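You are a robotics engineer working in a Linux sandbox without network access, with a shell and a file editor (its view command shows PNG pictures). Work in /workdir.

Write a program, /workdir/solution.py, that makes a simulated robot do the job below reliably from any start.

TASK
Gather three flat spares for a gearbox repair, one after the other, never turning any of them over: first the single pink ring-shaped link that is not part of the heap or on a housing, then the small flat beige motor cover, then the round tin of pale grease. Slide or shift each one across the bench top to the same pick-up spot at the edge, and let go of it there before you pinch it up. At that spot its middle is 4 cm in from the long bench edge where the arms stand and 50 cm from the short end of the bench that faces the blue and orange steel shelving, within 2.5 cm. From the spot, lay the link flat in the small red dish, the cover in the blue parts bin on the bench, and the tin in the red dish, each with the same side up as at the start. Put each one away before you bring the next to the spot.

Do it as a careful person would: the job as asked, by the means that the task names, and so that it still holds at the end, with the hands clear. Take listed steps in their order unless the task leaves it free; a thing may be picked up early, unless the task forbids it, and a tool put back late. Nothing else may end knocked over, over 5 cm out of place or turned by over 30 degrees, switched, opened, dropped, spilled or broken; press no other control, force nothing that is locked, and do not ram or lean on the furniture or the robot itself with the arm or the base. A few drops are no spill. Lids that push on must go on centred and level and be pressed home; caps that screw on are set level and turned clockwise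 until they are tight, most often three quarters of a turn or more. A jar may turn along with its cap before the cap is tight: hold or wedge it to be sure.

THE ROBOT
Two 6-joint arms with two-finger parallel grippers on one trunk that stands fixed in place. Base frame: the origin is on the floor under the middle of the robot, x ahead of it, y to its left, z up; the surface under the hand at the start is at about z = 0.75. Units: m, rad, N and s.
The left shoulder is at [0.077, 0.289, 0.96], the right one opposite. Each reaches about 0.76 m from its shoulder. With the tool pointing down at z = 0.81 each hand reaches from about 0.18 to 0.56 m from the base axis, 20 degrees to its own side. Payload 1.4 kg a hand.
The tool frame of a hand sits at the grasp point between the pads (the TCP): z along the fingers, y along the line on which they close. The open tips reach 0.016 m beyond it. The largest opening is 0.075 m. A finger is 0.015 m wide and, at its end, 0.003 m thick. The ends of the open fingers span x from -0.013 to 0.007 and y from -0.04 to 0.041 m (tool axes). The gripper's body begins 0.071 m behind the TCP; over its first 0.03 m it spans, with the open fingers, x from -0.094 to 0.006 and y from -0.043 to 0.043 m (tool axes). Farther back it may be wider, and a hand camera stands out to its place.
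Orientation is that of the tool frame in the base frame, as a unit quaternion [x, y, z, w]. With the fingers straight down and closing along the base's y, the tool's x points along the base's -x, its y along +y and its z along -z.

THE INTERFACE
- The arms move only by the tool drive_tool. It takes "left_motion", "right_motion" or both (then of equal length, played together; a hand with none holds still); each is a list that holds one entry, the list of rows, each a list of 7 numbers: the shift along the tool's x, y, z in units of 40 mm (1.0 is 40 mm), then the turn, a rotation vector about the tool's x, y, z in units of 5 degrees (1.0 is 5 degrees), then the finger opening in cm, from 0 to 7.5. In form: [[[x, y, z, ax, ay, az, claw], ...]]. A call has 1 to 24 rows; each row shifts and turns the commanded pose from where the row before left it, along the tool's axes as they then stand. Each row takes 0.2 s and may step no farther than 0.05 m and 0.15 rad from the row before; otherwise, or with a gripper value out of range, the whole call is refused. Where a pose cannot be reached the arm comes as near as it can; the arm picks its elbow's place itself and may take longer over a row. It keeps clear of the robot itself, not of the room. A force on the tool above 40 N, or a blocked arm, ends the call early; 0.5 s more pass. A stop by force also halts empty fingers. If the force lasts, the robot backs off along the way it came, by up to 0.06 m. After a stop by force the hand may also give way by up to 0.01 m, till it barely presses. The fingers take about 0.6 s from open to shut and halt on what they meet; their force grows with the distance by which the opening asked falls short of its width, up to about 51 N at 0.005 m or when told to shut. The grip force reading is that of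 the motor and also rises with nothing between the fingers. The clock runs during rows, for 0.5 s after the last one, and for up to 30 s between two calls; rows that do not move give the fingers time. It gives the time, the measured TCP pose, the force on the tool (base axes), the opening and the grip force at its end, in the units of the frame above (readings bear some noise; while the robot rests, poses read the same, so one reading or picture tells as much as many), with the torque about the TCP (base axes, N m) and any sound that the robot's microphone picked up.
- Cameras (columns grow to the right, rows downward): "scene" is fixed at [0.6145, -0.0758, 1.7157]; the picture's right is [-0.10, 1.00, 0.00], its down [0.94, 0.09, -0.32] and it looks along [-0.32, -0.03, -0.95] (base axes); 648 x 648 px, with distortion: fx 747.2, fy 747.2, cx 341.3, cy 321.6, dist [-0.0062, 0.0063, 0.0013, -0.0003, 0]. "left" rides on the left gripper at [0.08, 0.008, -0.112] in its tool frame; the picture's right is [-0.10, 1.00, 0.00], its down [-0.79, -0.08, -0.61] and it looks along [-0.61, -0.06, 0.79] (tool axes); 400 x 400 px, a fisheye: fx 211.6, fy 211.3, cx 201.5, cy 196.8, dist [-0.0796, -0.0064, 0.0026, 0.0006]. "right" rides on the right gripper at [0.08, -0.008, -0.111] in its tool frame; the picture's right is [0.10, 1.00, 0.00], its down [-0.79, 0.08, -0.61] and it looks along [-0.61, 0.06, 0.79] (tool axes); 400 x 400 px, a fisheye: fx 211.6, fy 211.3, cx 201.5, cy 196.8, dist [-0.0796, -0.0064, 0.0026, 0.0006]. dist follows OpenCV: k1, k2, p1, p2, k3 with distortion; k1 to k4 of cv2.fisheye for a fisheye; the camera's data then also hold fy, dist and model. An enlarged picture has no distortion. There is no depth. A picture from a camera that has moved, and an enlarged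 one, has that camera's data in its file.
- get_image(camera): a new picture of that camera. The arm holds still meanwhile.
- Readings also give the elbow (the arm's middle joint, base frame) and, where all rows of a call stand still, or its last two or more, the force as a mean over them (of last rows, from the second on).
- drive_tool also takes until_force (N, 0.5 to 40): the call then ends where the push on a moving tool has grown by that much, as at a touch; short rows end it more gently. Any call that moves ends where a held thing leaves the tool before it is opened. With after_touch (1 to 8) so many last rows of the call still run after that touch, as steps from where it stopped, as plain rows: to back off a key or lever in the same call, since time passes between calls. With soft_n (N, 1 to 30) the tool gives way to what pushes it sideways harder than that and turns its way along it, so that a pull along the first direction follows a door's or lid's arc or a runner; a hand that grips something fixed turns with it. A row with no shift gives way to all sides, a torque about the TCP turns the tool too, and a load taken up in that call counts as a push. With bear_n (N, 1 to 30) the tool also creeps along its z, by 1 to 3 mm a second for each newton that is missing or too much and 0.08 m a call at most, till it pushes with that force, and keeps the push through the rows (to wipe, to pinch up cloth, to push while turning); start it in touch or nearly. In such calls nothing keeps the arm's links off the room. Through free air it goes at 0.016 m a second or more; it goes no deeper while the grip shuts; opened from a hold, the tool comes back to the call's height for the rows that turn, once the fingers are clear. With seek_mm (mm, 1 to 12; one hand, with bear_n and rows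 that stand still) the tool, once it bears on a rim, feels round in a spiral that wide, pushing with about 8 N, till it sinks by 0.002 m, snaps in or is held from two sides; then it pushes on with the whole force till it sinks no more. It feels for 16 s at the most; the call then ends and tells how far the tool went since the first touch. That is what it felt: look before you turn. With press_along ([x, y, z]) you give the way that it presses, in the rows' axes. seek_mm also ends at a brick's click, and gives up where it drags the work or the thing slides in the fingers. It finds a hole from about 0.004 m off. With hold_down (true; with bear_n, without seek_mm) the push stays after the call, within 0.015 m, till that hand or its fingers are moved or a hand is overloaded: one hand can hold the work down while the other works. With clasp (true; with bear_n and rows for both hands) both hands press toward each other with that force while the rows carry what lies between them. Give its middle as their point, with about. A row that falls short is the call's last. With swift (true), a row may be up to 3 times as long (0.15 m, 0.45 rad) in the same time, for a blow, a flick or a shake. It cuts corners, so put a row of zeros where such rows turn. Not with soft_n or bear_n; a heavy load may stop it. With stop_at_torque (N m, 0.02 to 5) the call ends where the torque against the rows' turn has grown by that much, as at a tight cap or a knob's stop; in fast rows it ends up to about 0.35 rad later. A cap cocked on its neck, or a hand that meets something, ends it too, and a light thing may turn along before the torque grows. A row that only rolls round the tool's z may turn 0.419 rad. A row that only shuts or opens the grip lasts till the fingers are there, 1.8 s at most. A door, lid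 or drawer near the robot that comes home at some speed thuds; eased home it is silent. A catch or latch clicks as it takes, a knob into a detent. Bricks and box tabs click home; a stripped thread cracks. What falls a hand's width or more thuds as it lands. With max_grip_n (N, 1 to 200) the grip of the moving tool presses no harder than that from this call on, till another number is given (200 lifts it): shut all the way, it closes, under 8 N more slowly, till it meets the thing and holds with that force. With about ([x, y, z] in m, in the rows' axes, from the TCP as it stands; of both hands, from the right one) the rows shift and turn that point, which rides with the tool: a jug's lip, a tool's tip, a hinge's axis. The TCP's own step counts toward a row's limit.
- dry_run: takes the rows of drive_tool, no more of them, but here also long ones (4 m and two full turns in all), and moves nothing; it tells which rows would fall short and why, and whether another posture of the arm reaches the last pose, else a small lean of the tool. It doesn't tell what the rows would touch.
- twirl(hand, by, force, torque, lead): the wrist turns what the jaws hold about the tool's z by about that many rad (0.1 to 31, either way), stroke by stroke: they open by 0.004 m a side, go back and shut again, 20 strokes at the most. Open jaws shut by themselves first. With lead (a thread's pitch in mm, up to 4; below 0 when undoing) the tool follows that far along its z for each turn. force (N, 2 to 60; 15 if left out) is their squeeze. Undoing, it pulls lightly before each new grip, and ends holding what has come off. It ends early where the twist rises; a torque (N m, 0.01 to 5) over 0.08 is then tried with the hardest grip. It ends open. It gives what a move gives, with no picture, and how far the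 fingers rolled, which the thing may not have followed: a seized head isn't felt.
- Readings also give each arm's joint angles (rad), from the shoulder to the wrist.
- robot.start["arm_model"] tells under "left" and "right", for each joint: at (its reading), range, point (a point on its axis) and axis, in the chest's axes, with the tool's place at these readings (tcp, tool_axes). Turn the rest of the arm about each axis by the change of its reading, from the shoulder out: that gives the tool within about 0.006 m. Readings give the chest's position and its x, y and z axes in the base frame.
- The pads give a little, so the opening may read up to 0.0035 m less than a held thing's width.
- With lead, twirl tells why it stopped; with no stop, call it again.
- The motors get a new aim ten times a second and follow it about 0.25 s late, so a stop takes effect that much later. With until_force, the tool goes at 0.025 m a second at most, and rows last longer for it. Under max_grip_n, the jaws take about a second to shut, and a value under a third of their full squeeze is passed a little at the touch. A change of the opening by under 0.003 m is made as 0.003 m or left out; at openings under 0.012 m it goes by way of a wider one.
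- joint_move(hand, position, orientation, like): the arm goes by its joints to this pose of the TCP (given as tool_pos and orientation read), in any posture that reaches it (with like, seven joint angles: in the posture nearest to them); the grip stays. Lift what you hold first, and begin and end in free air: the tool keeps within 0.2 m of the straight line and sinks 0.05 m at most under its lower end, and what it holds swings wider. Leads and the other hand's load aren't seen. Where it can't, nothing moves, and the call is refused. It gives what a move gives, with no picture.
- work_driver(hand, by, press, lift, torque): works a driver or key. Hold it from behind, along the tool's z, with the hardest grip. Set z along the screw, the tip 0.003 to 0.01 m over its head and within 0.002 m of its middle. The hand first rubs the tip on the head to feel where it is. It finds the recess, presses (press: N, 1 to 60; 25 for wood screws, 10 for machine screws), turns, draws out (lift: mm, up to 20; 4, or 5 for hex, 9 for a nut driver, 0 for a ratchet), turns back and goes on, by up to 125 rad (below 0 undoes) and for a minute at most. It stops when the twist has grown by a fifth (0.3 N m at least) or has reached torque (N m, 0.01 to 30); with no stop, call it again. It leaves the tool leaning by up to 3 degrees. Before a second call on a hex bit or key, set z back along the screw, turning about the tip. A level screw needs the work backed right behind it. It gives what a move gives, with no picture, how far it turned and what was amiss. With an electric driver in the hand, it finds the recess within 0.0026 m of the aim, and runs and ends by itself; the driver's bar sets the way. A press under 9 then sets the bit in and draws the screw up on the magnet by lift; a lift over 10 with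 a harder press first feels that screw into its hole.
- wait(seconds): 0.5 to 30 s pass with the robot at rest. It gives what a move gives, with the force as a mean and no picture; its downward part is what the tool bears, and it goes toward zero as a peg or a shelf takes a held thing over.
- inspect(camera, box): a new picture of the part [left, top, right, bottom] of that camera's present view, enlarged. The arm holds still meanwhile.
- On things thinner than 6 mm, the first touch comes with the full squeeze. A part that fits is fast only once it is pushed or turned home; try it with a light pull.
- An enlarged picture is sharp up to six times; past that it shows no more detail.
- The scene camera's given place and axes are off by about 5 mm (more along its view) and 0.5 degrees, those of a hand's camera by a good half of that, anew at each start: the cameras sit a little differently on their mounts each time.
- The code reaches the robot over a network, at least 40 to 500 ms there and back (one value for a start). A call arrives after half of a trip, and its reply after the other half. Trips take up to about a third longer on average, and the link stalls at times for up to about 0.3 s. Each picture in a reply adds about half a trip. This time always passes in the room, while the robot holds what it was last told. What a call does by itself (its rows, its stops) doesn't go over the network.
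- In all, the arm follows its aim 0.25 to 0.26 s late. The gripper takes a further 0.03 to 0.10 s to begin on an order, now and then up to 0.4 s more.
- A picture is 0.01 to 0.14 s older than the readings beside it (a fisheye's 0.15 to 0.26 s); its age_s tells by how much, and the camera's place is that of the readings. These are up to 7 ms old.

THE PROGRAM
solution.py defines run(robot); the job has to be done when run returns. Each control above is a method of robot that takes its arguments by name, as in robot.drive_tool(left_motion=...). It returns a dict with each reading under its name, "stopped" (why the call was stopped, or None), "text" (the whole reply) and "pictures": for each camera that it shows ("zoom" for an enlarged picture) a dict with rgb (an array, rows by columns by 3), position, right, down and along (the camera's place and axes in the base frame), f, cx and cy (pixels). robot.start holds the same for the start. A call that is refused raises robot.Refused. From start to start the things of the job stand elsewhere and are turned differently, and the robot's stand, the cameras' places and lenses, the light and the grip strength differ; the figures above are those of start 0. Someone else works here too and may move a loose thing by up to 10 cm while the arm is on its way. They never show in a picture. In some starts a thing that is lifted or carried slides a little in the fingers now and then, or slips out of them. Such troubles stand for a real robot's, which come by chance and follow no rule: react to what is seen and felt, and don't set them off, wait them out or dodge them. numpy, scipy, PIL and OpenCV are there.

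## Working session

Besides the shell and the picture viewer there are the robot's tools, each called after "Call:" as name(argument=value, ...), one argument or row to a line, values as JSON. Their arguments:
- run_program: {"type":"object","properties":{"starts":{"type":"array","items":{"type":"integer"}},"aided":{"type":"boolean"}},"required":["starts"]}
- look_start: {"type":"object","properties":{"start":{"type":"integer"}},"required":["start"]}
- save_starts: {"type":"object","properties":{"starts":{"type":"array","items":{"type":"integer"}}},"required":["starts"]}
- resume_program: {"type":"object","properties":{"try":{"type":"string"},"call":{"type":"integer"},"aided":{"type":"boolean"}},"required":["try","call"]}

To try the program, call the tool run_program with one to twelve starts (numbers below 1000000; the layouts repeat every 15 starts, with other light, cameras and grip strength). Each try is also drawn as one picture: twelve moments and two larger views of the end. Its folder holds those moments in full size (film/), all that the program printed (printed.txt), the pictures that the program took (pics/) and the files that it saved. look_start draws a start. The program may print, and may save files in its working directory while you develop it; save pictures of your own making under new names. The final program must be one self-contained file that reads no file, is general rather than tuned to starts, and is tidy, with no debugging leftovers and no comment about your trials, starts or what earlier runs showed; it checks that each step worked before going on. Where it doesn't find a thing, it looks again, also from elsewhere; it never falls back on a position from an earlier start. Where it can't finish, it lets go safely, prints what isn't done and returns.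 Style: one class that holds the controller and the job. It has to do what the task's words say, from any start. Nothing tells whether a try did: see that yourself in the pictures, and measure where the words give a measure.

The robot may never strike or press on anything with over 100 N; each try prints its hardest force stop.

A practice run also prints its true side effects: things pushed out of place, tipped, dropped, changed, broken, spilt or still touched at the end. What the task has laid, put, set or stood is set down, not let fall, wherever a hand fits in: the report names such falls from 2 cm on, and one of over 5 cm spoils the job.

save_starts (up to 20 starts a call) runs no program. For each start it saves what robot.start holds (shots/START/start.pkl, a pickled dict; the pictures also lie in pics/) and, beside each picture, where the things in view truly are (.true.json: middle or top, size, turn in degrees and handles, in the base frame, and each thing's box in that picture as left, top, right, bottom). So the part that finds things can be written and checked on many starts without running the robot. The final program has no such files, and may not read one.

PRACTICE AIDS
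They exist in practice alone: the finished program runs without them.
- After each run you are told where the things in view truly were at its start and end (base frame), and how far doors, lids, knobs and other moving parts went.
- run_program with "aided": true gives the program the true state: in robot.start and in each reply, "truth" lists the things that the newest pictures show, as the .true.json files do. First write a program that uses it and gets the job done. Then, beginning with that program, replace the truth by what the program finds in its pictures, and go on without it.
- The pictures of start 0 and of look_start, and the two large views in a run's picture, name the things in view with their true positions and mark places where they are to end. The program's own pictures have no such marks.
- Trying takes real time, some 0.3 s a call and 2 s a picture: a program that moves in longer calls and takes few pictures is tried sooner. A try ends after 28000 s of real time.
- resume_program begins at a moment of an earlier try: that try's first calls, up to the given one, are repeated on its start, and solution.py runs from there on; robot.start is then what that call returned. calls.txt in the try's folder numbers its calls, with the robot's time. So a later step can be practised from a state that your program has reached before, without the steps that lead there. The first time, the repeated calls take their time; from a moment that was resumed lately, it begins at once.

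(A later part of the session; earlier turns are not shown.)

View /workdir/view/m0.png

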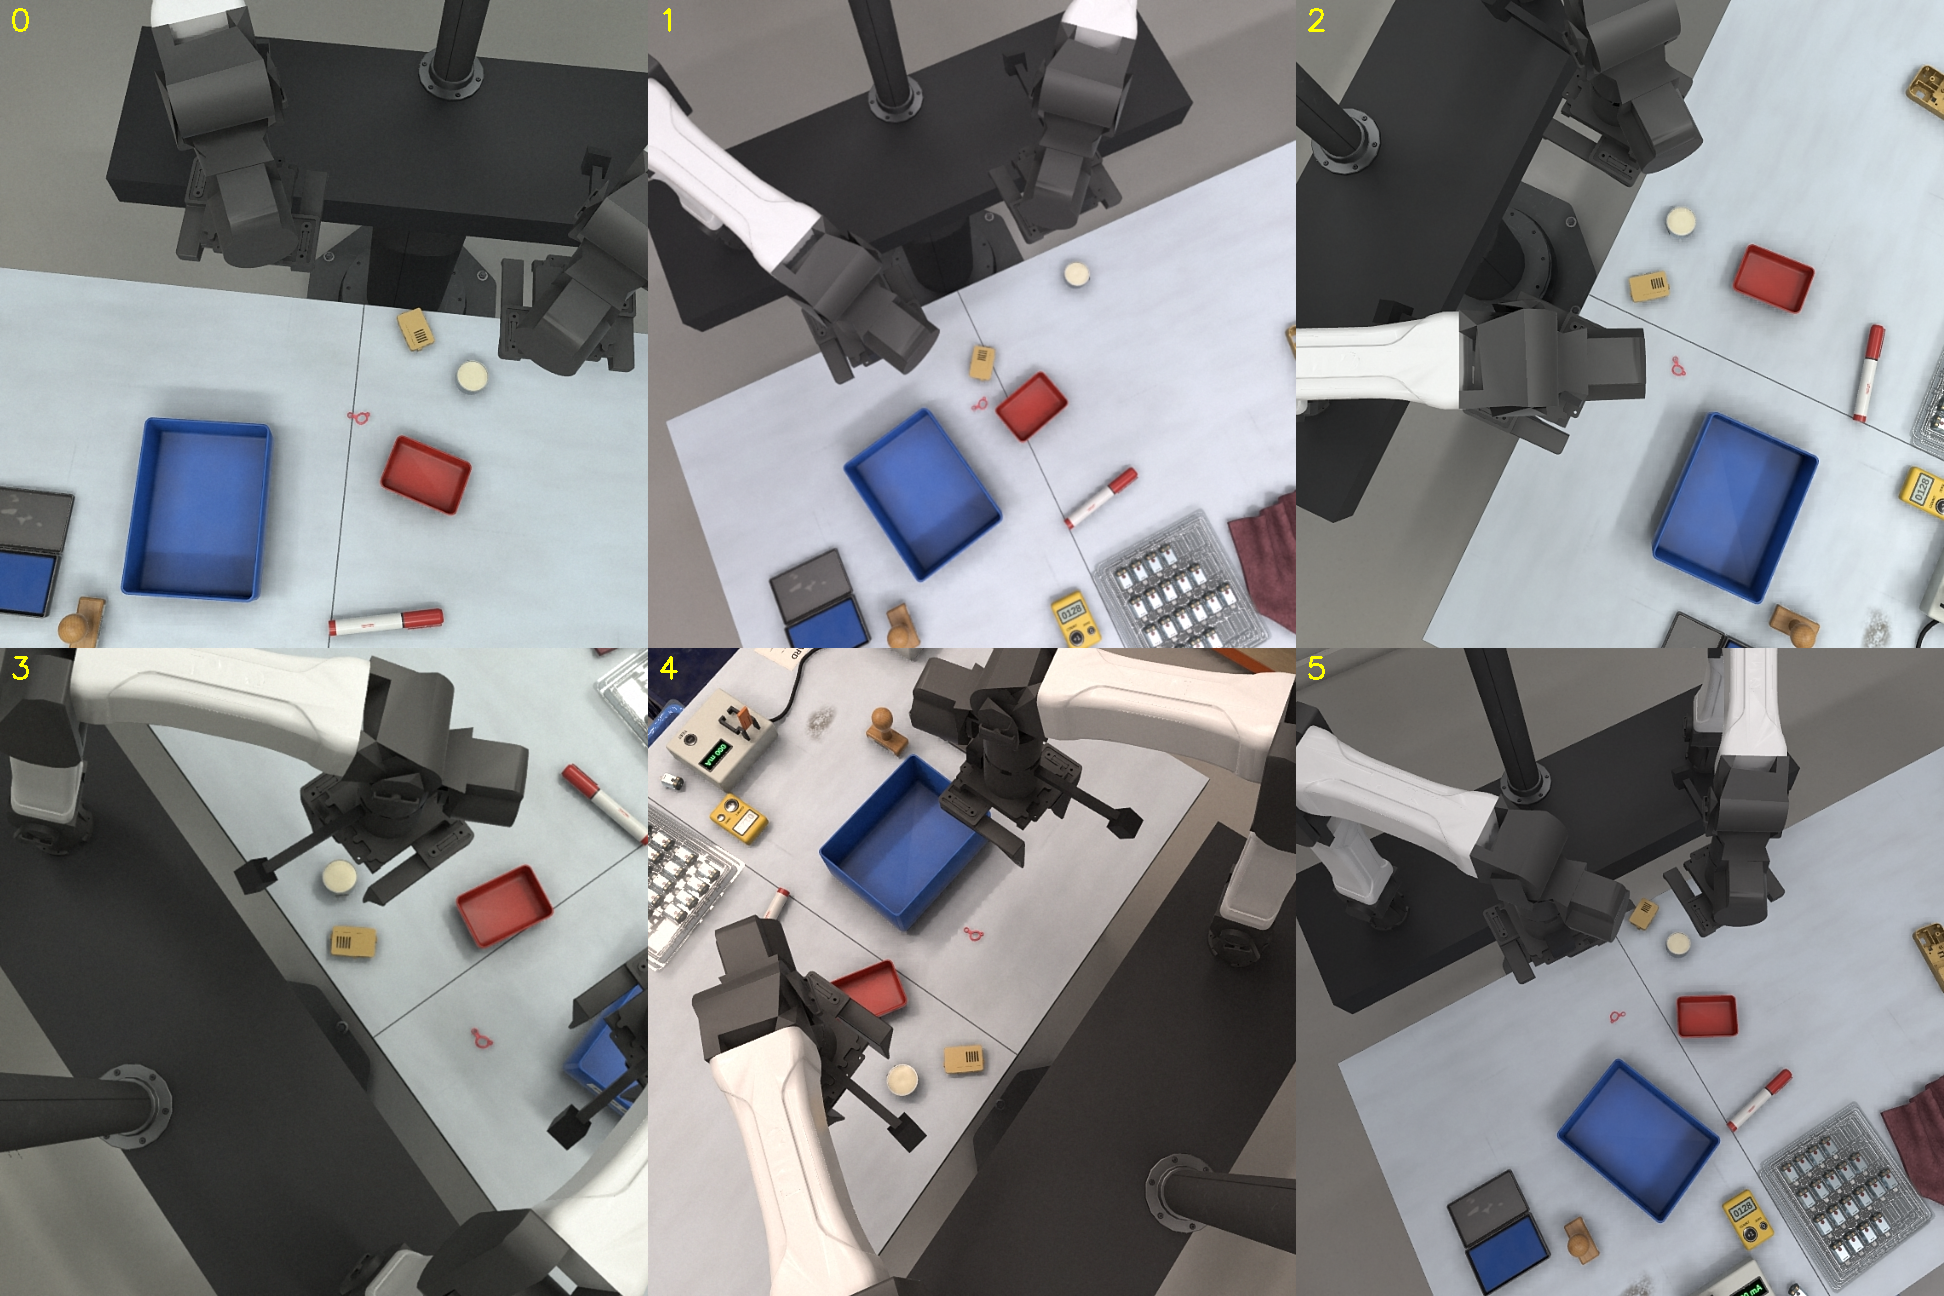

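View /workdir/view/m6.png

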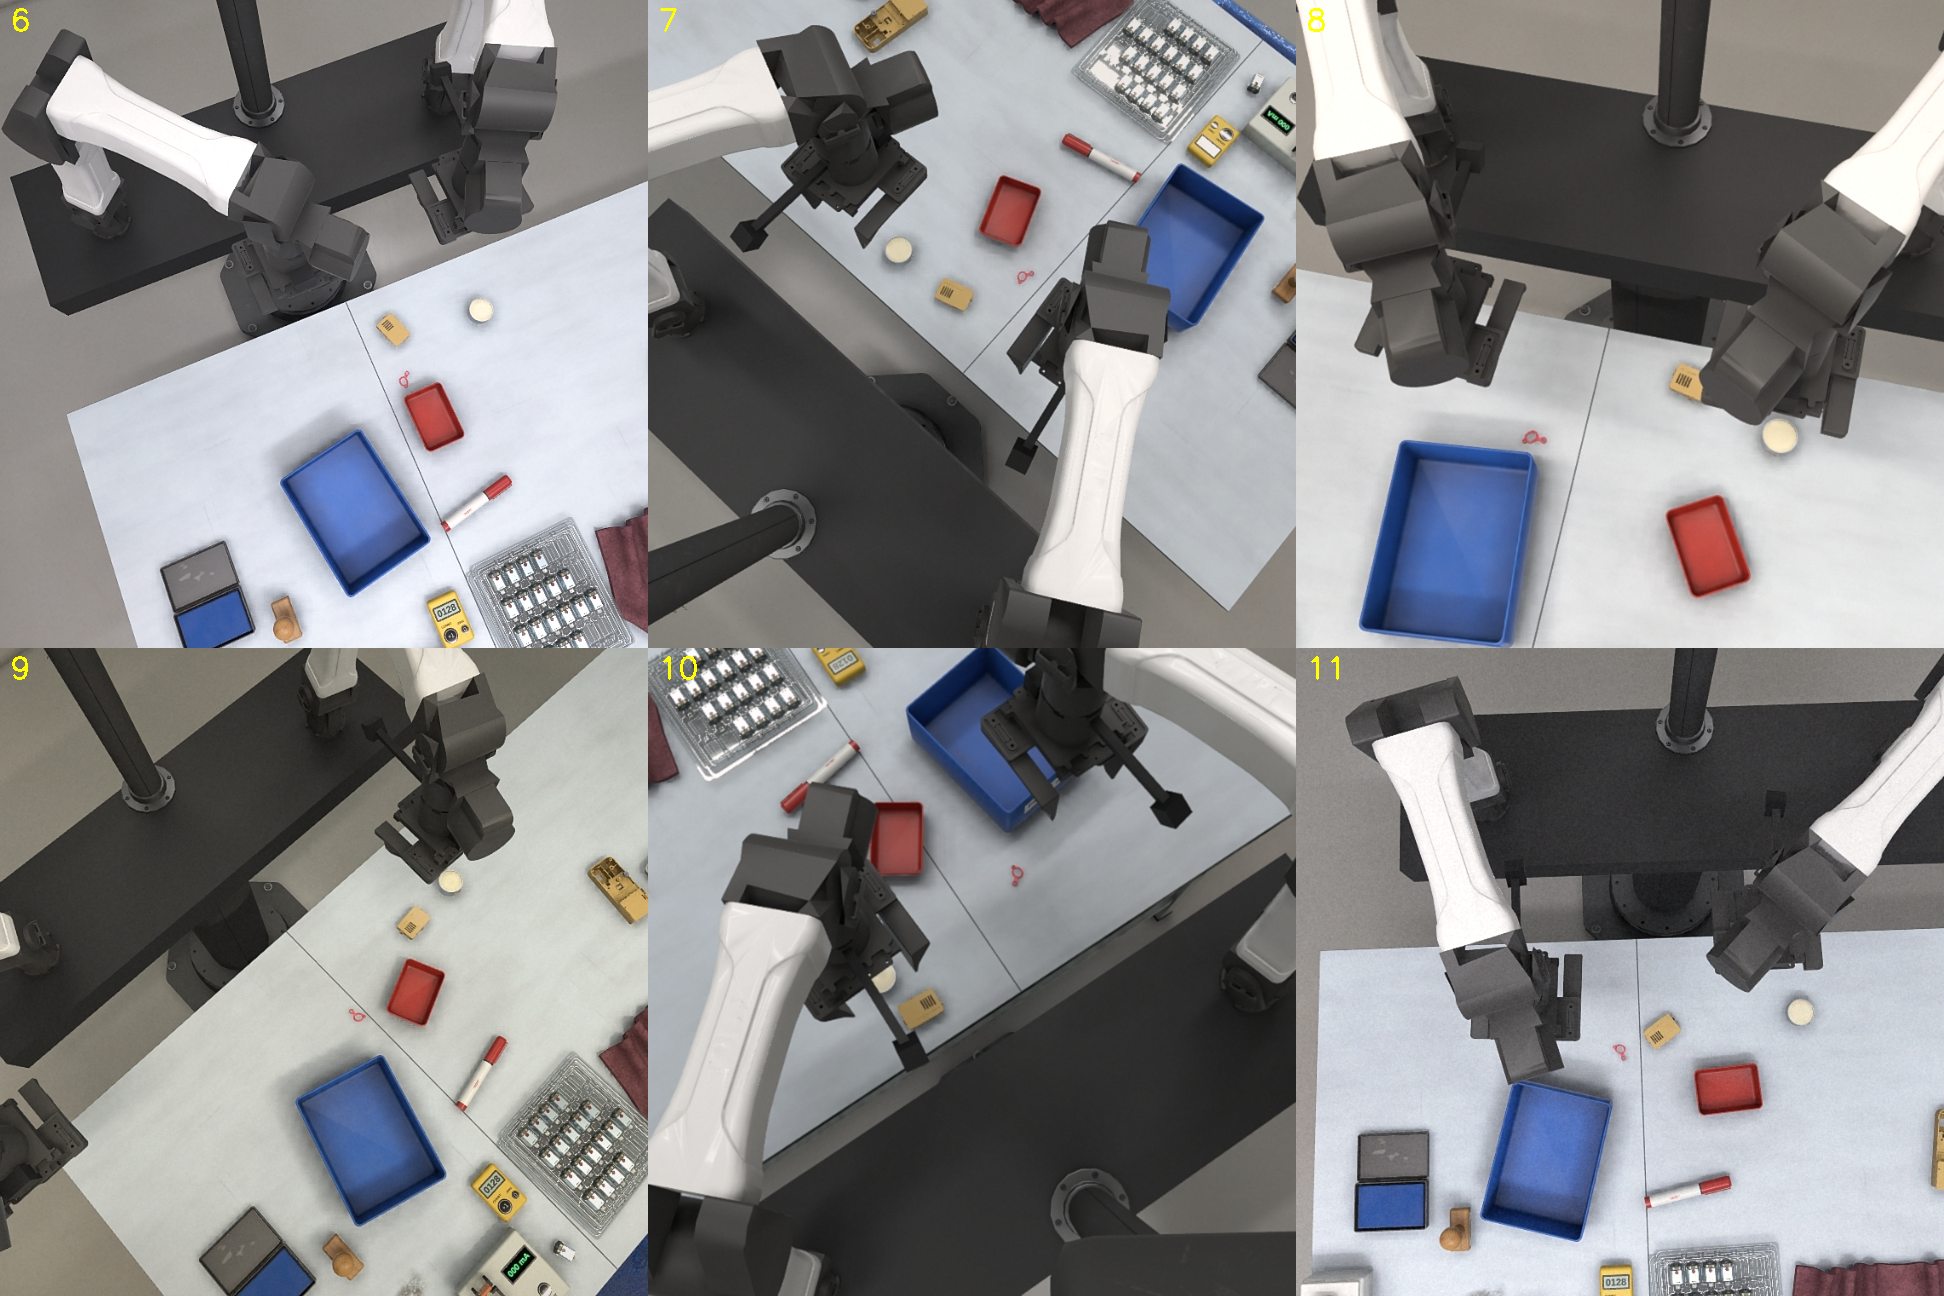

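View /workdir/view/m12.png

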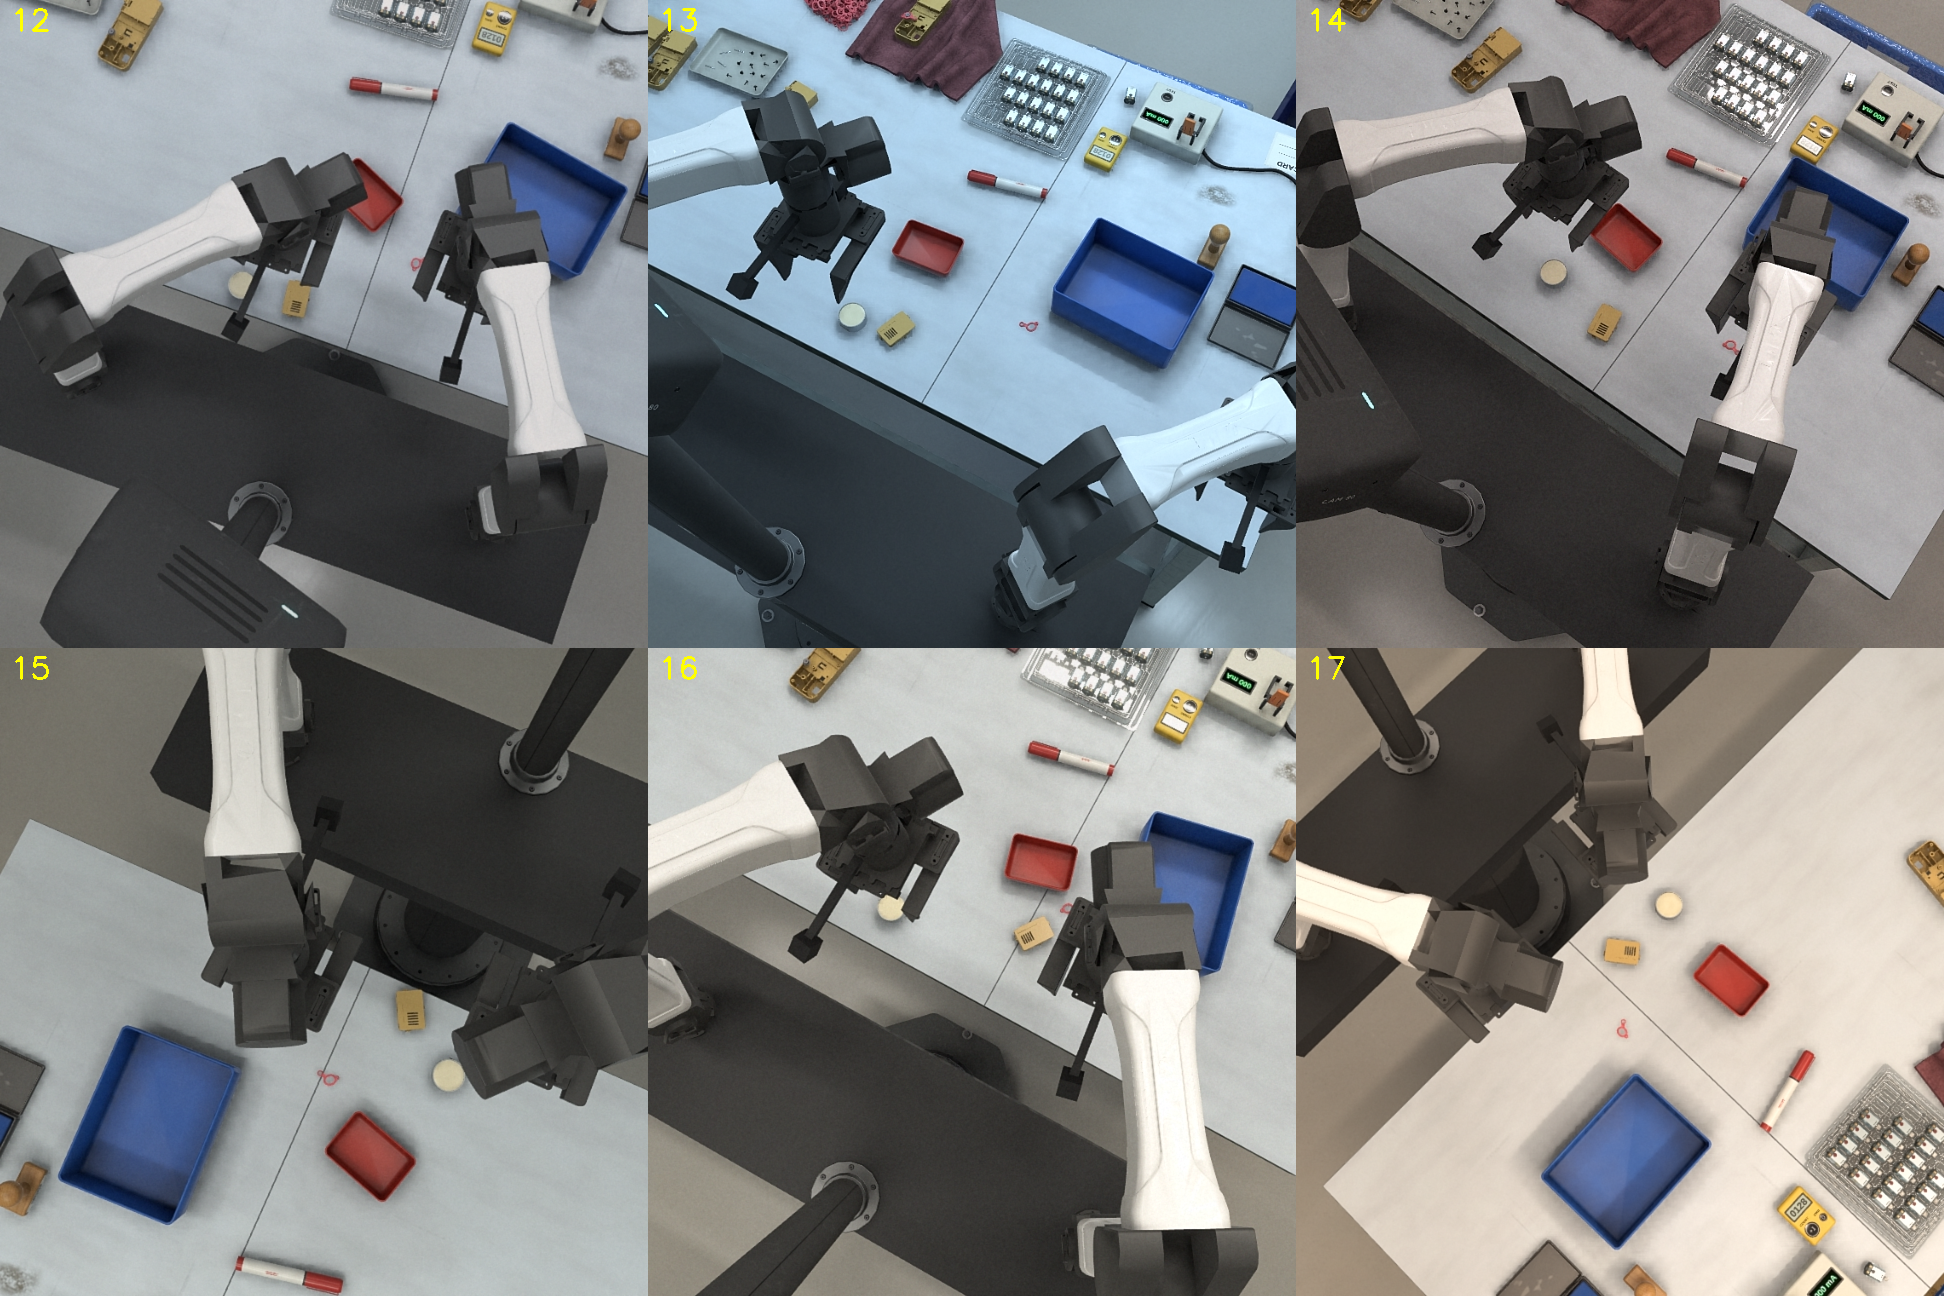

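```bash
cd /workdir; python3 -c "
import json,pickle
for i in range(20):
    T={}
    for c in ['scene','left','right']:
        for t in json.load(open(f'shots/{i}/pics/000_{c}.true.json'))['things']:
            T[(t['name'],'top' in t)]=t
    s=pickle.load(open(f'shots/{i}/start.pkl','rb'))
    print(i,'cam',s['pictures']['scene']['position'],s['pictures']['scene']['f'],s['left_tool_pos'],s['right_tool_pos'])
    for k,t in T.items():
        if k[1] and k[0] in('reject dish','pin bin'): continue
        print('   ',k[0],t.get('centre',t.get('top')),t['size'],t['yaw'])
"
```

```text
0 cam [ 0.6145 -0.0758  1.7157] 747.2 [0.3144, 0.1088, 0.9819] [0.2699, -0.1954, 1.0328]
    crank link [0.416, -0.078, 0.752] [0.028, 0.019, 0.003] 80.0
    bare bench strip [0.395, 0.25, 0.75] [1.6, 0.25] 90.0
    motor cover [0.291, -0.013, 0.756] [0.056, 0.037, 0.012] -152.0
    grease tin [0.35, 0.065, 0.76] [0.042, 0.042, 0.02] -95.0
    reject dish [0.484, 0.013, 0.762] [0.1, 0.07, 0.025] 74.0
    pin bin [0.555, -0.252, 0.787] [0.15, 0.2, 0.075] 93.0
    marker pen [0.66, -0.02, 0.759] [0.135, 0.02, 0.018] 102.0
1 cam [ 0.5357 -0.0987  1.743 ] 613.1 [0.2519, 0.106, 1.0233] [0.2895, -0.166, 0.9814]
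    crank link [0.449, -0.081, 0.752] [0.028, 0.019, 0.003] 90.0
    bare bench strip [0.395, 0.3, 0.75] [1.6, 0.25] 90.0
    motor cover [0.39, -0.049, 0.756] [0.056, 0.037, 0.012] -35.0
    grease tin [0.322, 0.156, 0.76] [0.042, 0.042, 0.02] 158.0
    pin bin [0.535, -0.21, 0.787] [0.15, 0.2, 0.075] 101.0
    reject dish [0.488, -0.008, 0.762] [0.1, 0.07, 0.025] -75.0
2 cam [ 0.4296 -0.1534  1.7836] 743.5 [0.2522, 0.1016, 1.0304] [0.2946, -0.1554, 1.0264]
    crank link [0.466, -0.074, 0.752] [0.028, 0.019, 0.003] -53.0
    bare bench strip [0.445, 0.3, 0.75] [1.6, 0.25] 90.0
    motor cover [0.383, 0.01, 0.756] [0.056, 0.037, 0.012] -143.0
    grease tin [0.385, 0.112, 0.76] [0.042, 0.042, 0.02] -42.0
    reject dish [0.535, 0.091, 0.762] [0.1, 0.07, 0.025] 3.0
    pin bin [0.606, -0.209, 0.787] [0.15, 0.2, 0.075] 1.0
3 cam [ 0.1423 -0.1205  1.7653] 860.6 [0.2685, 0.0512, 0.982] [0.3567, -0.2307, 0.9813]
    crank link [0.313, -0.159, 0.752] [0.028, 0.019, 0.003] -90.0
    bare bench strip [0.345, 0.25, 0.75] [1.6, 0.25] 90.0
    motor cover [0.257, 0.021, 0.756] [0.056, 0.037, 0.012] -39.0
    grease tin [0.289, 0.094, 0.76] [0.042, 0.042, 0.02] -31.0
    pin bin [0.484, -0.285, 0.787] [0.15, 0.2, 0.075] -74.0
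    reject dish [0.426, -0.05, 0.762] [0.1, 0.07, 0.025] 170.0
    rubber stamp [0.65, -0.37, 0.789] [0.062, 0.032, 0.078] -180.0
    marker pen [0.61, -0.02, 0.759] [0.135, 0.02, 0.018] 102.0
    ink pad [0.575, -0.475, 0.758] [0.11, 0.144, 0.016] 90.0
4 cam [0.1557 0.0896 1.75  ] 724.0 [0.3146, 0.1099, 0.982] [0.3206, -0.229, 0.9816]
    crank link [0.362, -0.142, 0.752] [0.028, 0.019, 0.003] -179.0
    bare bench strip [0.345, 0.3, 0.75] [1.6, 0.25] 90.0
    motor cover [0.266, 0.013, 0.756] [0.056, 0.037, 0.012] 40.0
    grease tin [0.316, 0.084, 0.76] [0.042, 0.042, 0.02] 87.0
    reject dish [0.427, 0.019, 0.762] [0.1, 0.07, 0.025] 58.0
    pin bin [0.508, -0.19, 0.787] [0.15, 0.2, 0.075] -5.0
    marker pen [0.61, 0.03, 0.759] [0.135, 0.02, 0.018] 102.0
    rubber stamp [0.65, -0.32, 0.789] [0.062, 0.032, 0.078] -180.0
    ink pad [0.575, -0.425, 0.758] [0.11, 0.144, 0.016] 90.0
5 cam [ 0.5818 -0.1362  1.7306] 584.3 [0.307, 0.1287, 0.9816] [0.255, -0.0942, 1.0137]
    crank link [0.371, -0.053, 0.752] [0.028, 0.019, 0.003] -104.0
    bare bench strip [0.345, 0.35, 0.75] [1.6, 0.25] 90.0
    motor cover [0.232, 0.078, 0.756] [0.056, 0.037, 0.012] -60.0
    grease tin [0.314, 0.101, 0.76] [0.042, 0.042, 0.02] -28.0
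    reject dish [0.45, 0.075, 0.762] [0.1, 0.07, 0.025] 62.0
    marker pen [0.61, 0.08, 0.759] [0.135, 0.02, 0.018] 102.0
    pin bin [0.564, -0.122, 0.787] [0.15, 0.2, 0.075] 112.0
6 cam [ 0.5627 -0.1122  1.7518] 585.3 [0.2849, 0.1755, 1.0317] [0.2652, -0.0674, 0.9812]
    crank link [0.477, 0.056, 0.752] [0.028, 0.019, 0.003] -47.0
    bare bench strip [0.445, 0.35, 0.75] [1.6, 0.25] 90.0
    motor cover [0.391, 0.071, 0.756] [0.056, 0.037, 0.012] 20.0
    grease tin [0.419, 0.226, 0.76] [0.042, 0.042, 0.02] -131.0
    reject dish [0.555, 0.071, 0.762] [0.1, 0.07, 0.025] -179.0
    pin bin [0.637, -0.109, 0.787] [0.15, 0.2, 0.075] 100.0
7 cam [ 0.2206 -0.1162  1.7613] 665.6 [0.2877, 0.1681, 1.008] [0.3039, -0.1364, 1.0039]
    crank link [0.436, -0.006, 0.752] [0.028, 0.019, 0.003] 150.0
    bare bench strip [0.395, 0.3, 0.75] [1.6, 0.25] 90.0
    motor cover [0.34, 0.055, 0.756] [0.056, 0.037, 0.012] -74.0
    grease tin [0.334, 0.164, 0.76] [0.042, 0.042, 0.02] 25.0
    reject dish [0.494, 0.077, 0.762] [0.1, 0.07, 0.025] 21.0
    pin bin [0.615, -0.157, 0.787] [0.15, 0.2, 0.075] 97.0
8 cam [0.6059 0.0829 1.7035] 817.6 [0.2933, 0.1625, 0.9814] [0.3062, -0.1404, 0.9846]
    crank link [0.37, -0.091, 0.752] [0.028, 0.019, 0.003] -95.0
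    bare bench strip [0.345, 0.3, 0.75] [1.6, 0.25] 90.0
    motor cover [0.265, 0.083, 0.756] [0.056, 0.037, 0.012] 77.0
    grease tin [0.312, 0.195, 0.76] [0.042, 0.042, 0.02] 73.0
    reject dish [0.455, 0.132, 0.762] [0.1, 0.07, 0.025] 29.0
    pin bin [0.511, -0.14, 0.787] [0.15, 0.2, 0.075] -84.0
    marker pen [0.61, 0.03, 0.759] [0.135, 0.02, 0.018] 102.0
    rubber stamp [0.65, -0.32, 0.789] [0.062, 0.032, 0.078] -180.0
9 cam [ 0.566  -0.1514  1.7253] 589.3 [0.3377, 0.2067, 0.9805] [0.2852, -0.4267, 0.9792]
    crank link [0.45, 0.001, 0.752] [0.028, 0.019, 0.003] 6.0
    bare bench strip [0.395, 0.35, 0.75] [1.6, 0.25] 90.0
    motor cover [0.403, 0.184, 0.756] [0.056, 0.037, 0.012] 95.0
    grease tin [0.396, 0.282, 0.76] [0.042, 0.042, 0.02] 78.0
    reject dish [0.493, 0.095, 0.762] [0.1, 0.07, 0.025] 114.0
    marker pen [0.66, 0.08, 0.759] [0.135, 0.02, 0.018] 102.0
    ink pad [0.625, -0.375, 0.758] [0.11, 0.144, 0.016] 90.0
10 cam [0.1138 0.0247 1.7289] 751.8 [0.2678, 0.0553, 0.9819] [0.3226, -0.2255, 1.0051]
    crank link [0.344, -0.167, 0.752] [0.028, 0.019, 0.003] -48.0
    bare bench strip [0.345, 0.25, 0.75] [1.6, 0.25] 90.0
    motor cover [0.262, 0.037, 0.756] [0.056, 0.037, 0.012] 87.0
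    grease tin [0.325, 0.059, 0.76] [0.042, 0.042, 0.02] 105.0
    pin bin [0.509, -0.246, 0.787] [0.15, 0.2, 0.075] -80.0
    reject dish [0.471, -0.06, 0.762] [0.1, 0.07, 0.025] -33.0
    marker pen [0.61, -0.02, 0.759] [0.135, 0.02, 0.018] 102.0
    rubber stamp [0.65, -0.37, 0.789] [0.062, 0.032, 0.078] -180.0
    ink pad [0.575, -0.475, 0.758] [0.11, 0.144, 0.016] 90.0
11 cam [ 0.4423 -0.0912  1.7963] 648.9 [0.2654, 0.069, 0.9814] [0.3306, -0.2149, 0.9812]
    crank link [0.442, -0.117, 0.752] [0.028, 0.019, 0.003] -162.0
    bare bench strip [0.395, 0.25, 0.75] [1.6, 0.25] 90.0
    motor cover [0.412, -0.05, 0.756] [0.056, 0.037, 0.012] 125.0
    grease tin [0.39, 0.17, 0.76] [0.042, 0.042, 0.02] 144.0
    reject dish [0.505, 0.048, 0.762] [0.1, 0.07, 0.025] -85.0
    pin bin [0.594, -0.228, 0.787] [0.15, 0.2, 0.075] 75.0
    marker pen [0.66, -0.02, 0.759] [0.135, 0.02, 0.018] 102.0
    rubber stamp [0.7, -0.37, 0.789] [0.062, 0.032, 0.078] -180.0
12 cam [ 0.1581 -0.0495  2.1184] 901.3 [0.2621, 0.0773, 0.9817] [0.2978, -0.1481, 0.9816]
    crank link [0.371, -0.095, 0.752] [0.028, 0.019, 0.003] 133.0
    bare bench strip [0.345, 0.3, 0.75] [1.6, 0.25] 90.0
    motor cover [0.256, 0.061, 0.756] [0.056, 0.037, 0.012] 7.0
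    grease tin [0.248, 0.144, 0.76] [0.042, 0.042, 0.02] 68.0
    reject dish [0.437, 0.015, 0.762] [0.1, 0.07, 0.025] -114.0
    pin bin [0.508, -0.232, 0.787] [0.15, 0.2, 0.075] 170.0
    marker pen [0.61, 0.03, 0.759] [0.135, 0.02, 0.018] 102.0
    rubber stamp [0.65, -0.32, 0.789] [0.062, 0.032, 0.078] -180.0
13 cam [-0.0997 -0.3528  2.0205] 901.3 [0.2548, 0.0949, 1.0305] [0.2531, -0.4735, 0.9798]
    crank link [0.448, -0.118, 0.752] [0.028, 0.019, 0.003] -78.0
    bare bench strip [0.395, 0.3, 0.75] [1.6, 0.25] 90.0
    motor cover [0.344, 0.058, 0.756] [0.056, 0.037, 0.012] -20.0
    grease tin [0.329, 0.127, 0.76] [0.042, 0.042, 0.02] -96.0
    reject dish [0.487, 0.082, 0.762] [0.1, 0.07, 0.025] 94.0
    pin bin [0.555, -0.238, 0.787] [0.15, 0.2, 0.075] 178.0
14 cam [ 0.0139 -0.2717  2.0757] 901.3 [0.32, 0.1015, 0.9815] [0.3378, -0.2024, 0.9812]
    crank link [0.386, -0.169, 0.752] [0.028, 0.019, 0.003] 74.0
    bare bench strip [0.345, 0.3, 0.75] [1.6, 0.25] 90.0
    motor cover [0.305, 0.011, 0.756] [0.056, 0.037, 0.012] 8.0
    grease tin [0.323, 0.121, 0.76] [0.042, 0.042, 0.02] 136.0
    reject dish [0.433, 0.063, 0.762] [0.1, 0.07, 0.025] -98.0
    pin bin [0.606, -0.186, 0.787] [0.15, 0.2, 0.075] -177.0
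    marker pen [0.61, 0.03, 0.759] [0.135, 0.02, 0.018] 102.0
    rubber stamp [0.65, -0.32, 0.789] [0.062, 0.032, 0.078] -180.0
    ink pad [0.575, -0.425, 0.758] [0.11, 0.144, 0.016] 90.0
15 cam [ 0.4222 -0.0514  1.7524] 759.4 [0.259, 0.0874, 1.0096] [0.2929, -0.1591, 0.9812]
    crank link [0.416, -0.078, 0.752] [0.028, 0.019, 0.003] 80.0
    bare bench strip [0.395, 0.25, 0.75] [1.6, 0.25] 90.0
    motor cover [0.291, -0.012, 0.756] [0.056, 0.037, 0.012] -152.0
    grease tin [0.35, 0.065, 0.76] [0.042, 0.042, 0.02] -95.0
    reject dish [0.484, 0.013, 0.762] [0.1, 0.07, 0.025] 74.0
    pin bin [0.555, -0.252, 0.787] [0.15, 0.2, 0.075] 93.0
16 cam [ 0.2042 -0.0726  1.7544] 674.0 [0.3037, 0.129, 0.9815] [0.3045, -0.1453, 0.9847]
    crank link [0.449, -0.081, 0.752] [0.028, 0.019, 0.003] 90.0
    bare bench strip [0.395, 0.3, 0.75] [1.6, 0.25] 90.0
    motor cover [0.39, -0.049, 0.756] [0.056, 0.037, 0.012] -35.0
    grease tin [0.322, 0.156, 0.76] [0.042, 0.042, 0.02] 158.0
    pin bin [0.535, -0.21, 0.787] [0.15, 0.2, 0.075] 101.0
    reject dish [0.488, -0.008, 0.762] [0.1, 0.07, 0.025] -75.0
    marker pen [0.66, 0.03, 0.759] [0.135, 0.02, 0.018] 102.0
17 cam [ 0.5952 -0.1779  2.1156] 901.3 [0.2624, 0.073, 0.9821] [0.2914, -0.1625, 1.0252]
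    crank link [0.466, -0.073, 0.752] [0.028, 0.019, 0.003] -53.0
    bare bench strip [0.445, 0.3, 0.75] [1.6, 0.25] 90.0
    motor cover [0.383, 0.011, 0.756] [0.056, 0.037, 0.012] -143.0
    grease tin [0.385, 0.112, 0.76] [0.042, 0.042, 0.02] -42.0
    reject dish [0.535, 0.091, 0.762] [0.1, 0.07, 0.025] 3.0
    pin bin [0.606, -0.209, 0.787] [0.15, 0.2, 0.075] 1.0
18 cam [ 0.1967 -0.0332  1.7699] 901.3 [0.2697, 0.0295, 1.009] [0.3026, -0.2522, 0.9811]
    crank link [0.313, -0.159, 0.752] [0.028, 0.019, 0.003] -90.0
    bare bench strip [0.345, 0.25, 0.75] [1.6, 0.25] 90.0
    motor cover [0.257, 0.021, 0.756] [0.056, 0.037, 0.012] -39.0
    grease tin [0.289, 0.094, 0.76] [0.042, 0.042, 0.02] -31.0
    pin bin [0.484, -0.285, 0.787] [0.15, 0.2, 0.075] -74.0
    reject dish [0.426, -0.05, 0.762] [0.1, 0.07, 0.025] 170.0
    rubber stamp [0.65, -0.37, 0.789] [0.062, 0.032, 0.078] -180.0
    marker pen [0.61, -0.02, 0.759] [0.135, 0.02, 0.018] 102.0
    ink pad [0.575, -0.475, 0.758] [0.11, 0.144, 0.016] 90.0
19 cam [ 0.2371 -0.0194  1.7751] 692.2 [0.318, 0.107, 0.9815] [0.3261, -0.221, 0.9813]
    crank link [0.362, -0.142, 0.752] [0.028, 0.019, 0.003] -179.0
    bare bench strip [0.345, 0.3, 0.75] [1.6, 0.25] 90.0
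    motor cover [0.266, 0.013, 0.756] [0.056, 0.037, 0.012] 40.0
    grease tin [0.316, 0.084, 0.76] [0.042, 0.042, 0.02] 87.0
    reject dish [0.427, 0.019, 0.762] [0.1, 0.07, 0.025] 58.0
    pin bin [0.508, -0.19, 0.787] [0.15, 0.2, 0.075] -5.0
    marker pen [0.61, 0.03, 0.759] [0.135, 0.02, 0.018] 102.0
    rubber stamp [0.65, -0.32, 0.789] [0.062, 0.032, 0.078] -180.0
    ink pad [0.575, -0.425, 0.758] [0.11, 0.144, 0.016] 90.0
```

```bash
cd /workdir; python3 -c "
import pickle, numpy as np, cv2
ims=[]
for i in [0,9,13]:
    p=pickle.load(open(f'shots/{i}/start.pkl','rb'))['pictures']
    ims.append(np.vstack([cv2.resize(p[c]['rgb'],None,fx=1.5,fy=1.5,interpolation=cv2.INTER_CUBIC) for c in ['left','right']]))
cv2.imwrite('view/h.png',np.hstack(ims)[...,::-1])
for i in range(20):
    p=pickle.load(open(f'shots/{i}/start.pkl','rb'))['pictures']
    print(i,[(c,p[c]['rgb'].shape,p[c]['f'],p[c].get('model')) for c in p])
"
```

```text
0 [('scene', (648, 648, 3), 747.2, 'radial'), ('right', (400, 400, 3), 211.6, 'fisheye'), ('left', (400, 400, 3), 211.6, 'fisheye')]
1 [('scene', (648, 648, 3), 613.1, 'radial'), ('right', (400, 400, 3), 211.6, 'fisheye'), ('left', (400, 400, 3), 211.6, 'fisheye')]
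2 [('scene', (648, 648, 3), 743.5, 'radial'), ('right', (400, 400, 3), 211.6, 'fisheye'), ('left', (400, 400, 3), 211.6, 'fisheye')]
3 [('scene', (648, 648, 3), 860.6, 'radial'), ('right', (400, 400, 3), 211.6, 'fisheye'), ('left', (400, 400, 3), 211.6, 'fisheye')]
4 [('scene', (648, 648, 3), 724.0, 'radial'), ('right', (400, 400, 3), 211.6, 'fisheye'), ('left', (400, 400, 3), 211.6, 'fisheye')]
5 [('scene', (648, 648, 3), 584.3, 'radial'), ('right', (400, 400, 3), 211.6, 'fisheye'), ('left', (400, 400, 3), 211.6, 'fisheye')]
6 [('scene', (648, 648, 3), 585.3, 'radial'), ('right', (400, 400, 3), 211.6, 'fisheye'), ('left', (400, 400, 3), 211.6, 'fisheye')]
7 [('scene', (648, 648, 3), 665.6, 'radial'), ('right', (400, 400, 3), 211.6, 'fisheye'), ('left', (400, 400, 3), 211.6, 'fisheye')]
8 [('scene', (648, 648, 3), 817.6, 'radial'), ('right', (400, 400, 3), 211.6, 'fisheye'), ('left', (400, 400, 3), 211.6, 'fisheye')]
9 [('scene', (648, 648, 3), 589.3, 'radial'), ('right', (400, 400, 3), 211.6, 'fisheye'), ('left', (400, 400, 3), 211.6, 'fisheye')]
10 [('scene', (648, 648, 3), 751.8, 'radial'), ('right', (400, 400, 3), 211.6, 'fisheye'), ('left', (400, 400, 3), 211.6, 'fisheye')]
11 [('scene', (648, 648, 3), 648.9, 'radial'), ('right', (400, 400, 3), 211.6, 'fisheye'), ('left', (400, 400, 3), 211.6, 'fisheye')]
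12 [('scene', (648, 648, 3), 901.3, 'radial'), ('right', (400, 400, 3), 211.6, 'fisheye'), ('left', (400, 400, 3), 211.6, 'fisheye')]
13 [('scene', (648, 648, 3), 901.3, 'radial'), ('right', (400, 400, 3), 211.6, 'fisheye'), ('left', (400, 400, 3), 211.6, 'fisheye')]
14 [('scene', (648, 648, 3), 901.3, 'radial'), ('right', (400, 400, 3), 211.6, 'fisheye'), ('left', (400, 400, 3), 211.6, 'fisheye')]
15 [('scene', (648, 648, 3), 759.4, 'radial'), ('right', (400, 400, 3), 211.6, 'fisheye'), ('left', (400, 400, 3), 211.6, 'fisheye')]
16 [('scene', (648, 648, 3), 674.0, 'radial'), ('right', (400, 400, 3), 211.6, 'fisheye'), ('left', (400, 400, 3), 211.6, 'fisheye')]
17 [('scene', (648, 648, 3), 901.3, 'radial'), ('right', (400, 400, 3), 211.6, 'fisheye'), ('left', (400, 400, 3), 211.6, 'fisheye')]
18 [('scene', (648, 648, 3), 901.3, 'radial'), ('right', (400, 400, 3), 211.6, 'fisheye'), ('left', (400, 400, 3), 211.6, 'fisheye')]
19 [('scene', (648, 648, 3), 692.2, 'radial'), ('right', (400, 400, 3), 211.6, 'fisheye'), ('left', (400, 400, 3), 211.6, 'fisheye')]
```

View /workdir/view/h.png

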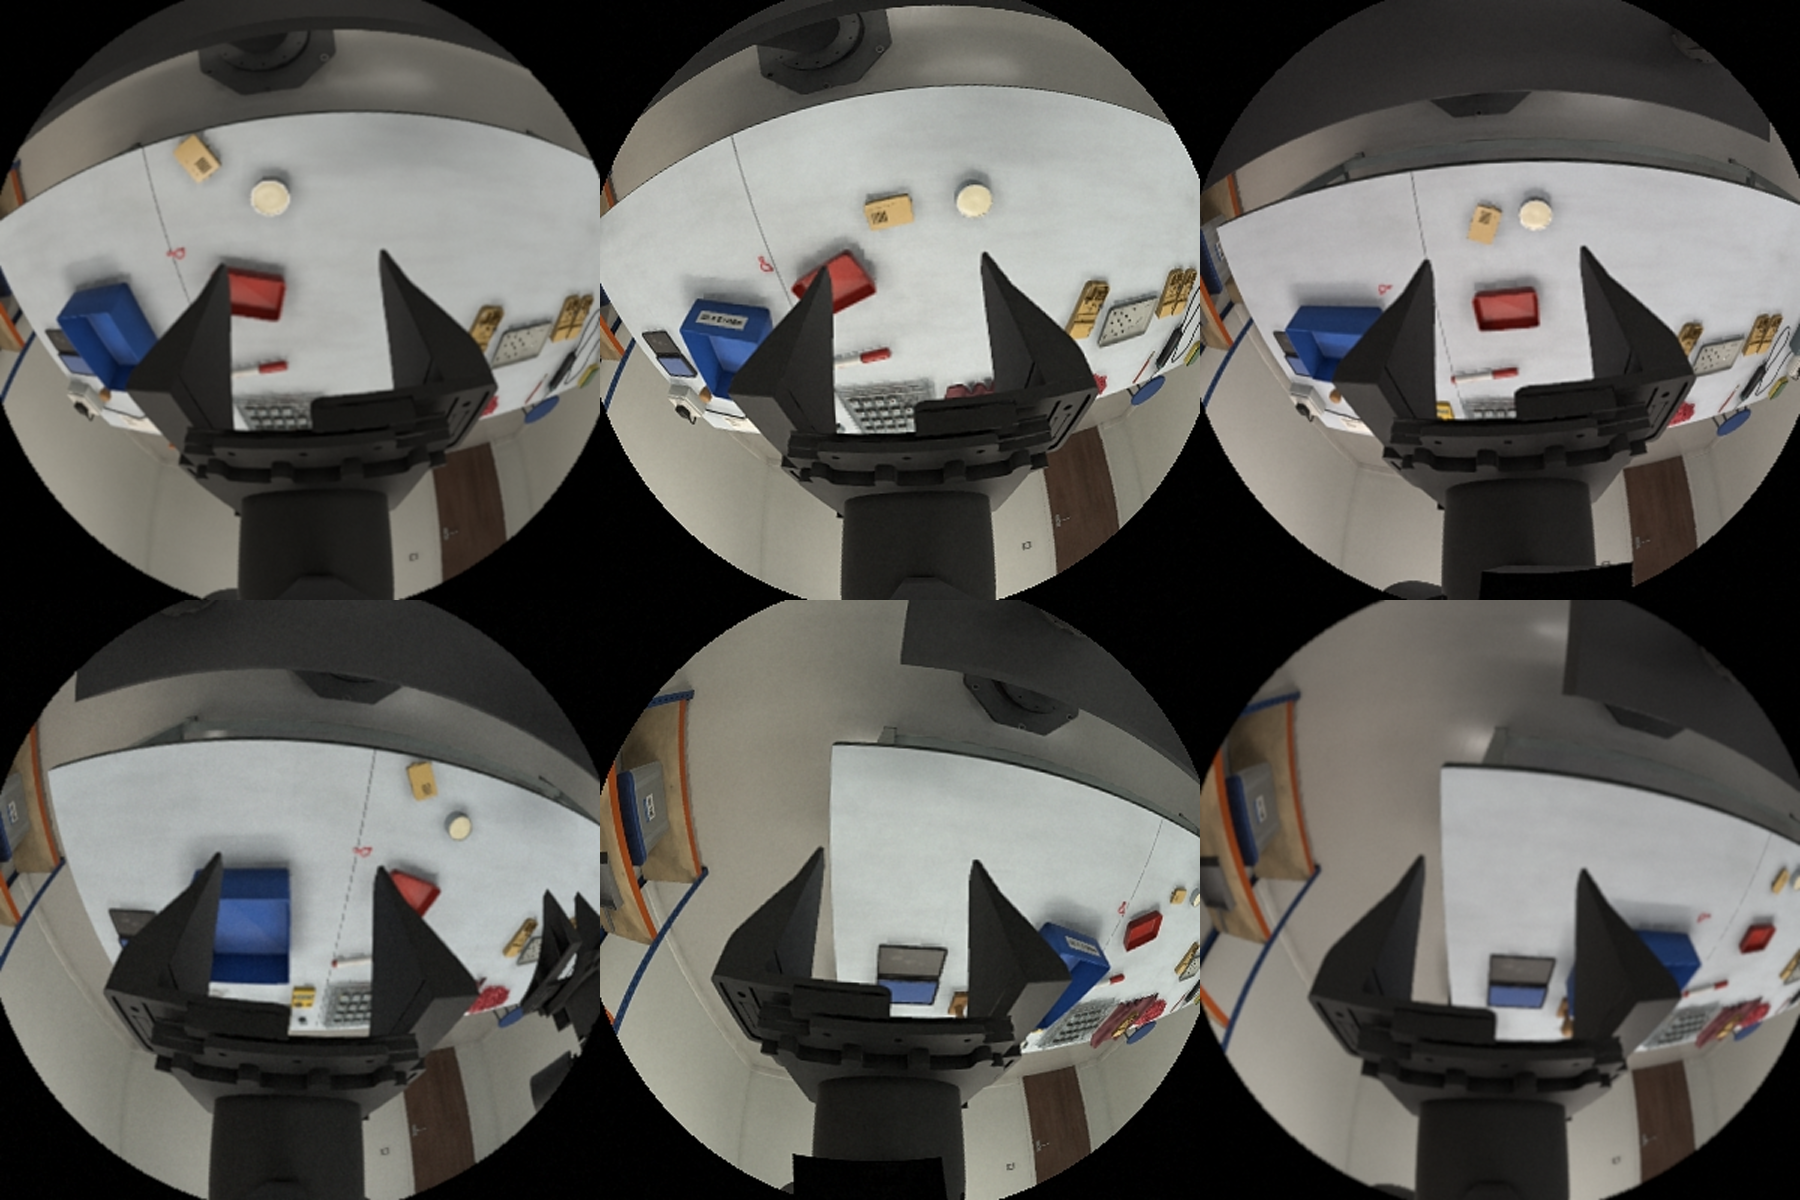

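```bash
cd /workdir; cat > solution.py <<'EOF'
import numpy as np, pickle
from scipy.spatial.transform import Rotation as Rot
LOG=[]
def pose(r,h): return np.array(r[h+'_tool_pos']), Rot.from_quat(r[h+'_orientation'])
def down(yaw=0,lean=0): return Rot.from_euler('z',yaw,degrees=True)*Rot.from_euler('y',180-lean,degrees=True)
def rows(p0,R0,p1,R1,gap,step=0.03,n=None):
    rv=(R0.inv()*R1).as_rotvec()
    n=n or max(1,int(np.ceil(max(np.linalg.norm(p1-p0)/step,np.linalg.norm(rv)/0.12))))
    out=[];R=R0
    for i in range(n):
        out.append(list(R.inv().apply((p1-p0)/n)/0.04)+list(np.degrees(rv/n)/5)+[gap*100])
        R=R*Rot.from_rotvec(rv/n)
    return [[float(x) for x in r] for r in out]
def run(robot):
    print([m for m in dir(robot) if not m.startswith('_')])
    st={'r':robot.start}
    def note(tag,r):
        LOG.append((tag,r)); st['r']=r if 'right_tool_pos' in r else st['r']
    def show(tag,r,h):
        p,R=pose(r,h)
        print(tag,r['time_s'],p,np.round((R*down().inv()).as_rotvec(degrees=True),2),r[h+'_wrist_force'],r[h+'_finger_gap'],r['stopped'],list(r['pictures']))
    def go(h,p,R,gap=0.075,**kw):
        p0,R0=pose(st['r'],h)
        r=robot.drive_tool(**{h+'_motion':[rows(p0,R0,np.array(p),R,gap)]},**kw)
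        note('go',r); show(f'go {h} {p}',r,h); return r
    r=go('left',[0.25,0.45,1.0],down())
    print(r['text']); print(r.keys())
    go('right',[0.25,-0.45,1.0],down())
    r=robot.get_image(camera='scene'); note('scene',r); print(r['text'],r.keys())
    for b in ([340,400,380,440],[380,290,500,410],[370,420,480,530]):
        r=robot.inspect(camera='scene',box=b); note('zoom',r); print(r['text'],{k:(v if k!='rgb' else v.shape) for k,v in r['pictures']['zoom'].items()})
    print(robot.dry_run(right_motion=[[[-5,5,3,0,0,0,7.5],[-5,0,0,0,0,0,7.5]]])['text'])
    go('right',[0.35,-0.15,0.90],down())
    for i in range(3):
        r=robot.drive_tool(right_motion=[[[0,0,0,0,0,0,7.5]]]); note('z',r); show('zero',r,'right')
    for i in range(6):
        r=robot.drive_tool(right_motion=[[[0,0.05,0,0,0,0,7.5]]]); note('z',r); show('y+2mm',r,'right')
    for i in range(6):
        r=robot.drive_tool(right_motion=[[[0,0,-0.05,0,0,0,7.5]]]); note('z',r); show('up 2mm',r,'right')
    for i in range(6):
        r=robot.drive_tool(right_motion=[[[0,0,0.05,0,0,0,7.5]]]); note('z',r); show('down 2mm',r,'right')
    for i in range(6):
        r=robot.drive_tool(right_motion=[[[-0.05,0,0,0,0,0,7.5]]]); note('z',r); show('x+2mm',r,'right')
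    go('right',[0.416,-0.078,0.81],down())
    r=robot.get_image(camera='right'); note('right',r)
    r=robot.inspect(camera='right',box=[130,110,270,250]); note('zoom',r); print(r['text'],{k:(v if k!='rgb' else v.shape) for k,v in r['pictures']['zoom'].items()})
    go('right',[0.33,-0.2,0.80],down(),0.03)
    go('right',[0.33,-0.2,0.785],down(),0.03)
    for i in range(16):
        r=robot.drive_tool(right_motion=[[[0,0,0.075,0,0,0,3]]]); note('z',r); show('down 3mm',r,'right')
    r=robot.inspect(camera='right',box=[130,110,270,250]); note('zoom',r)
    go('right',[0.33,-0.2,0.85],down(),0.03)
    pickle.dump(LOG,open('log.pkl','wb'))
EOF
```

```text
(no output)
```

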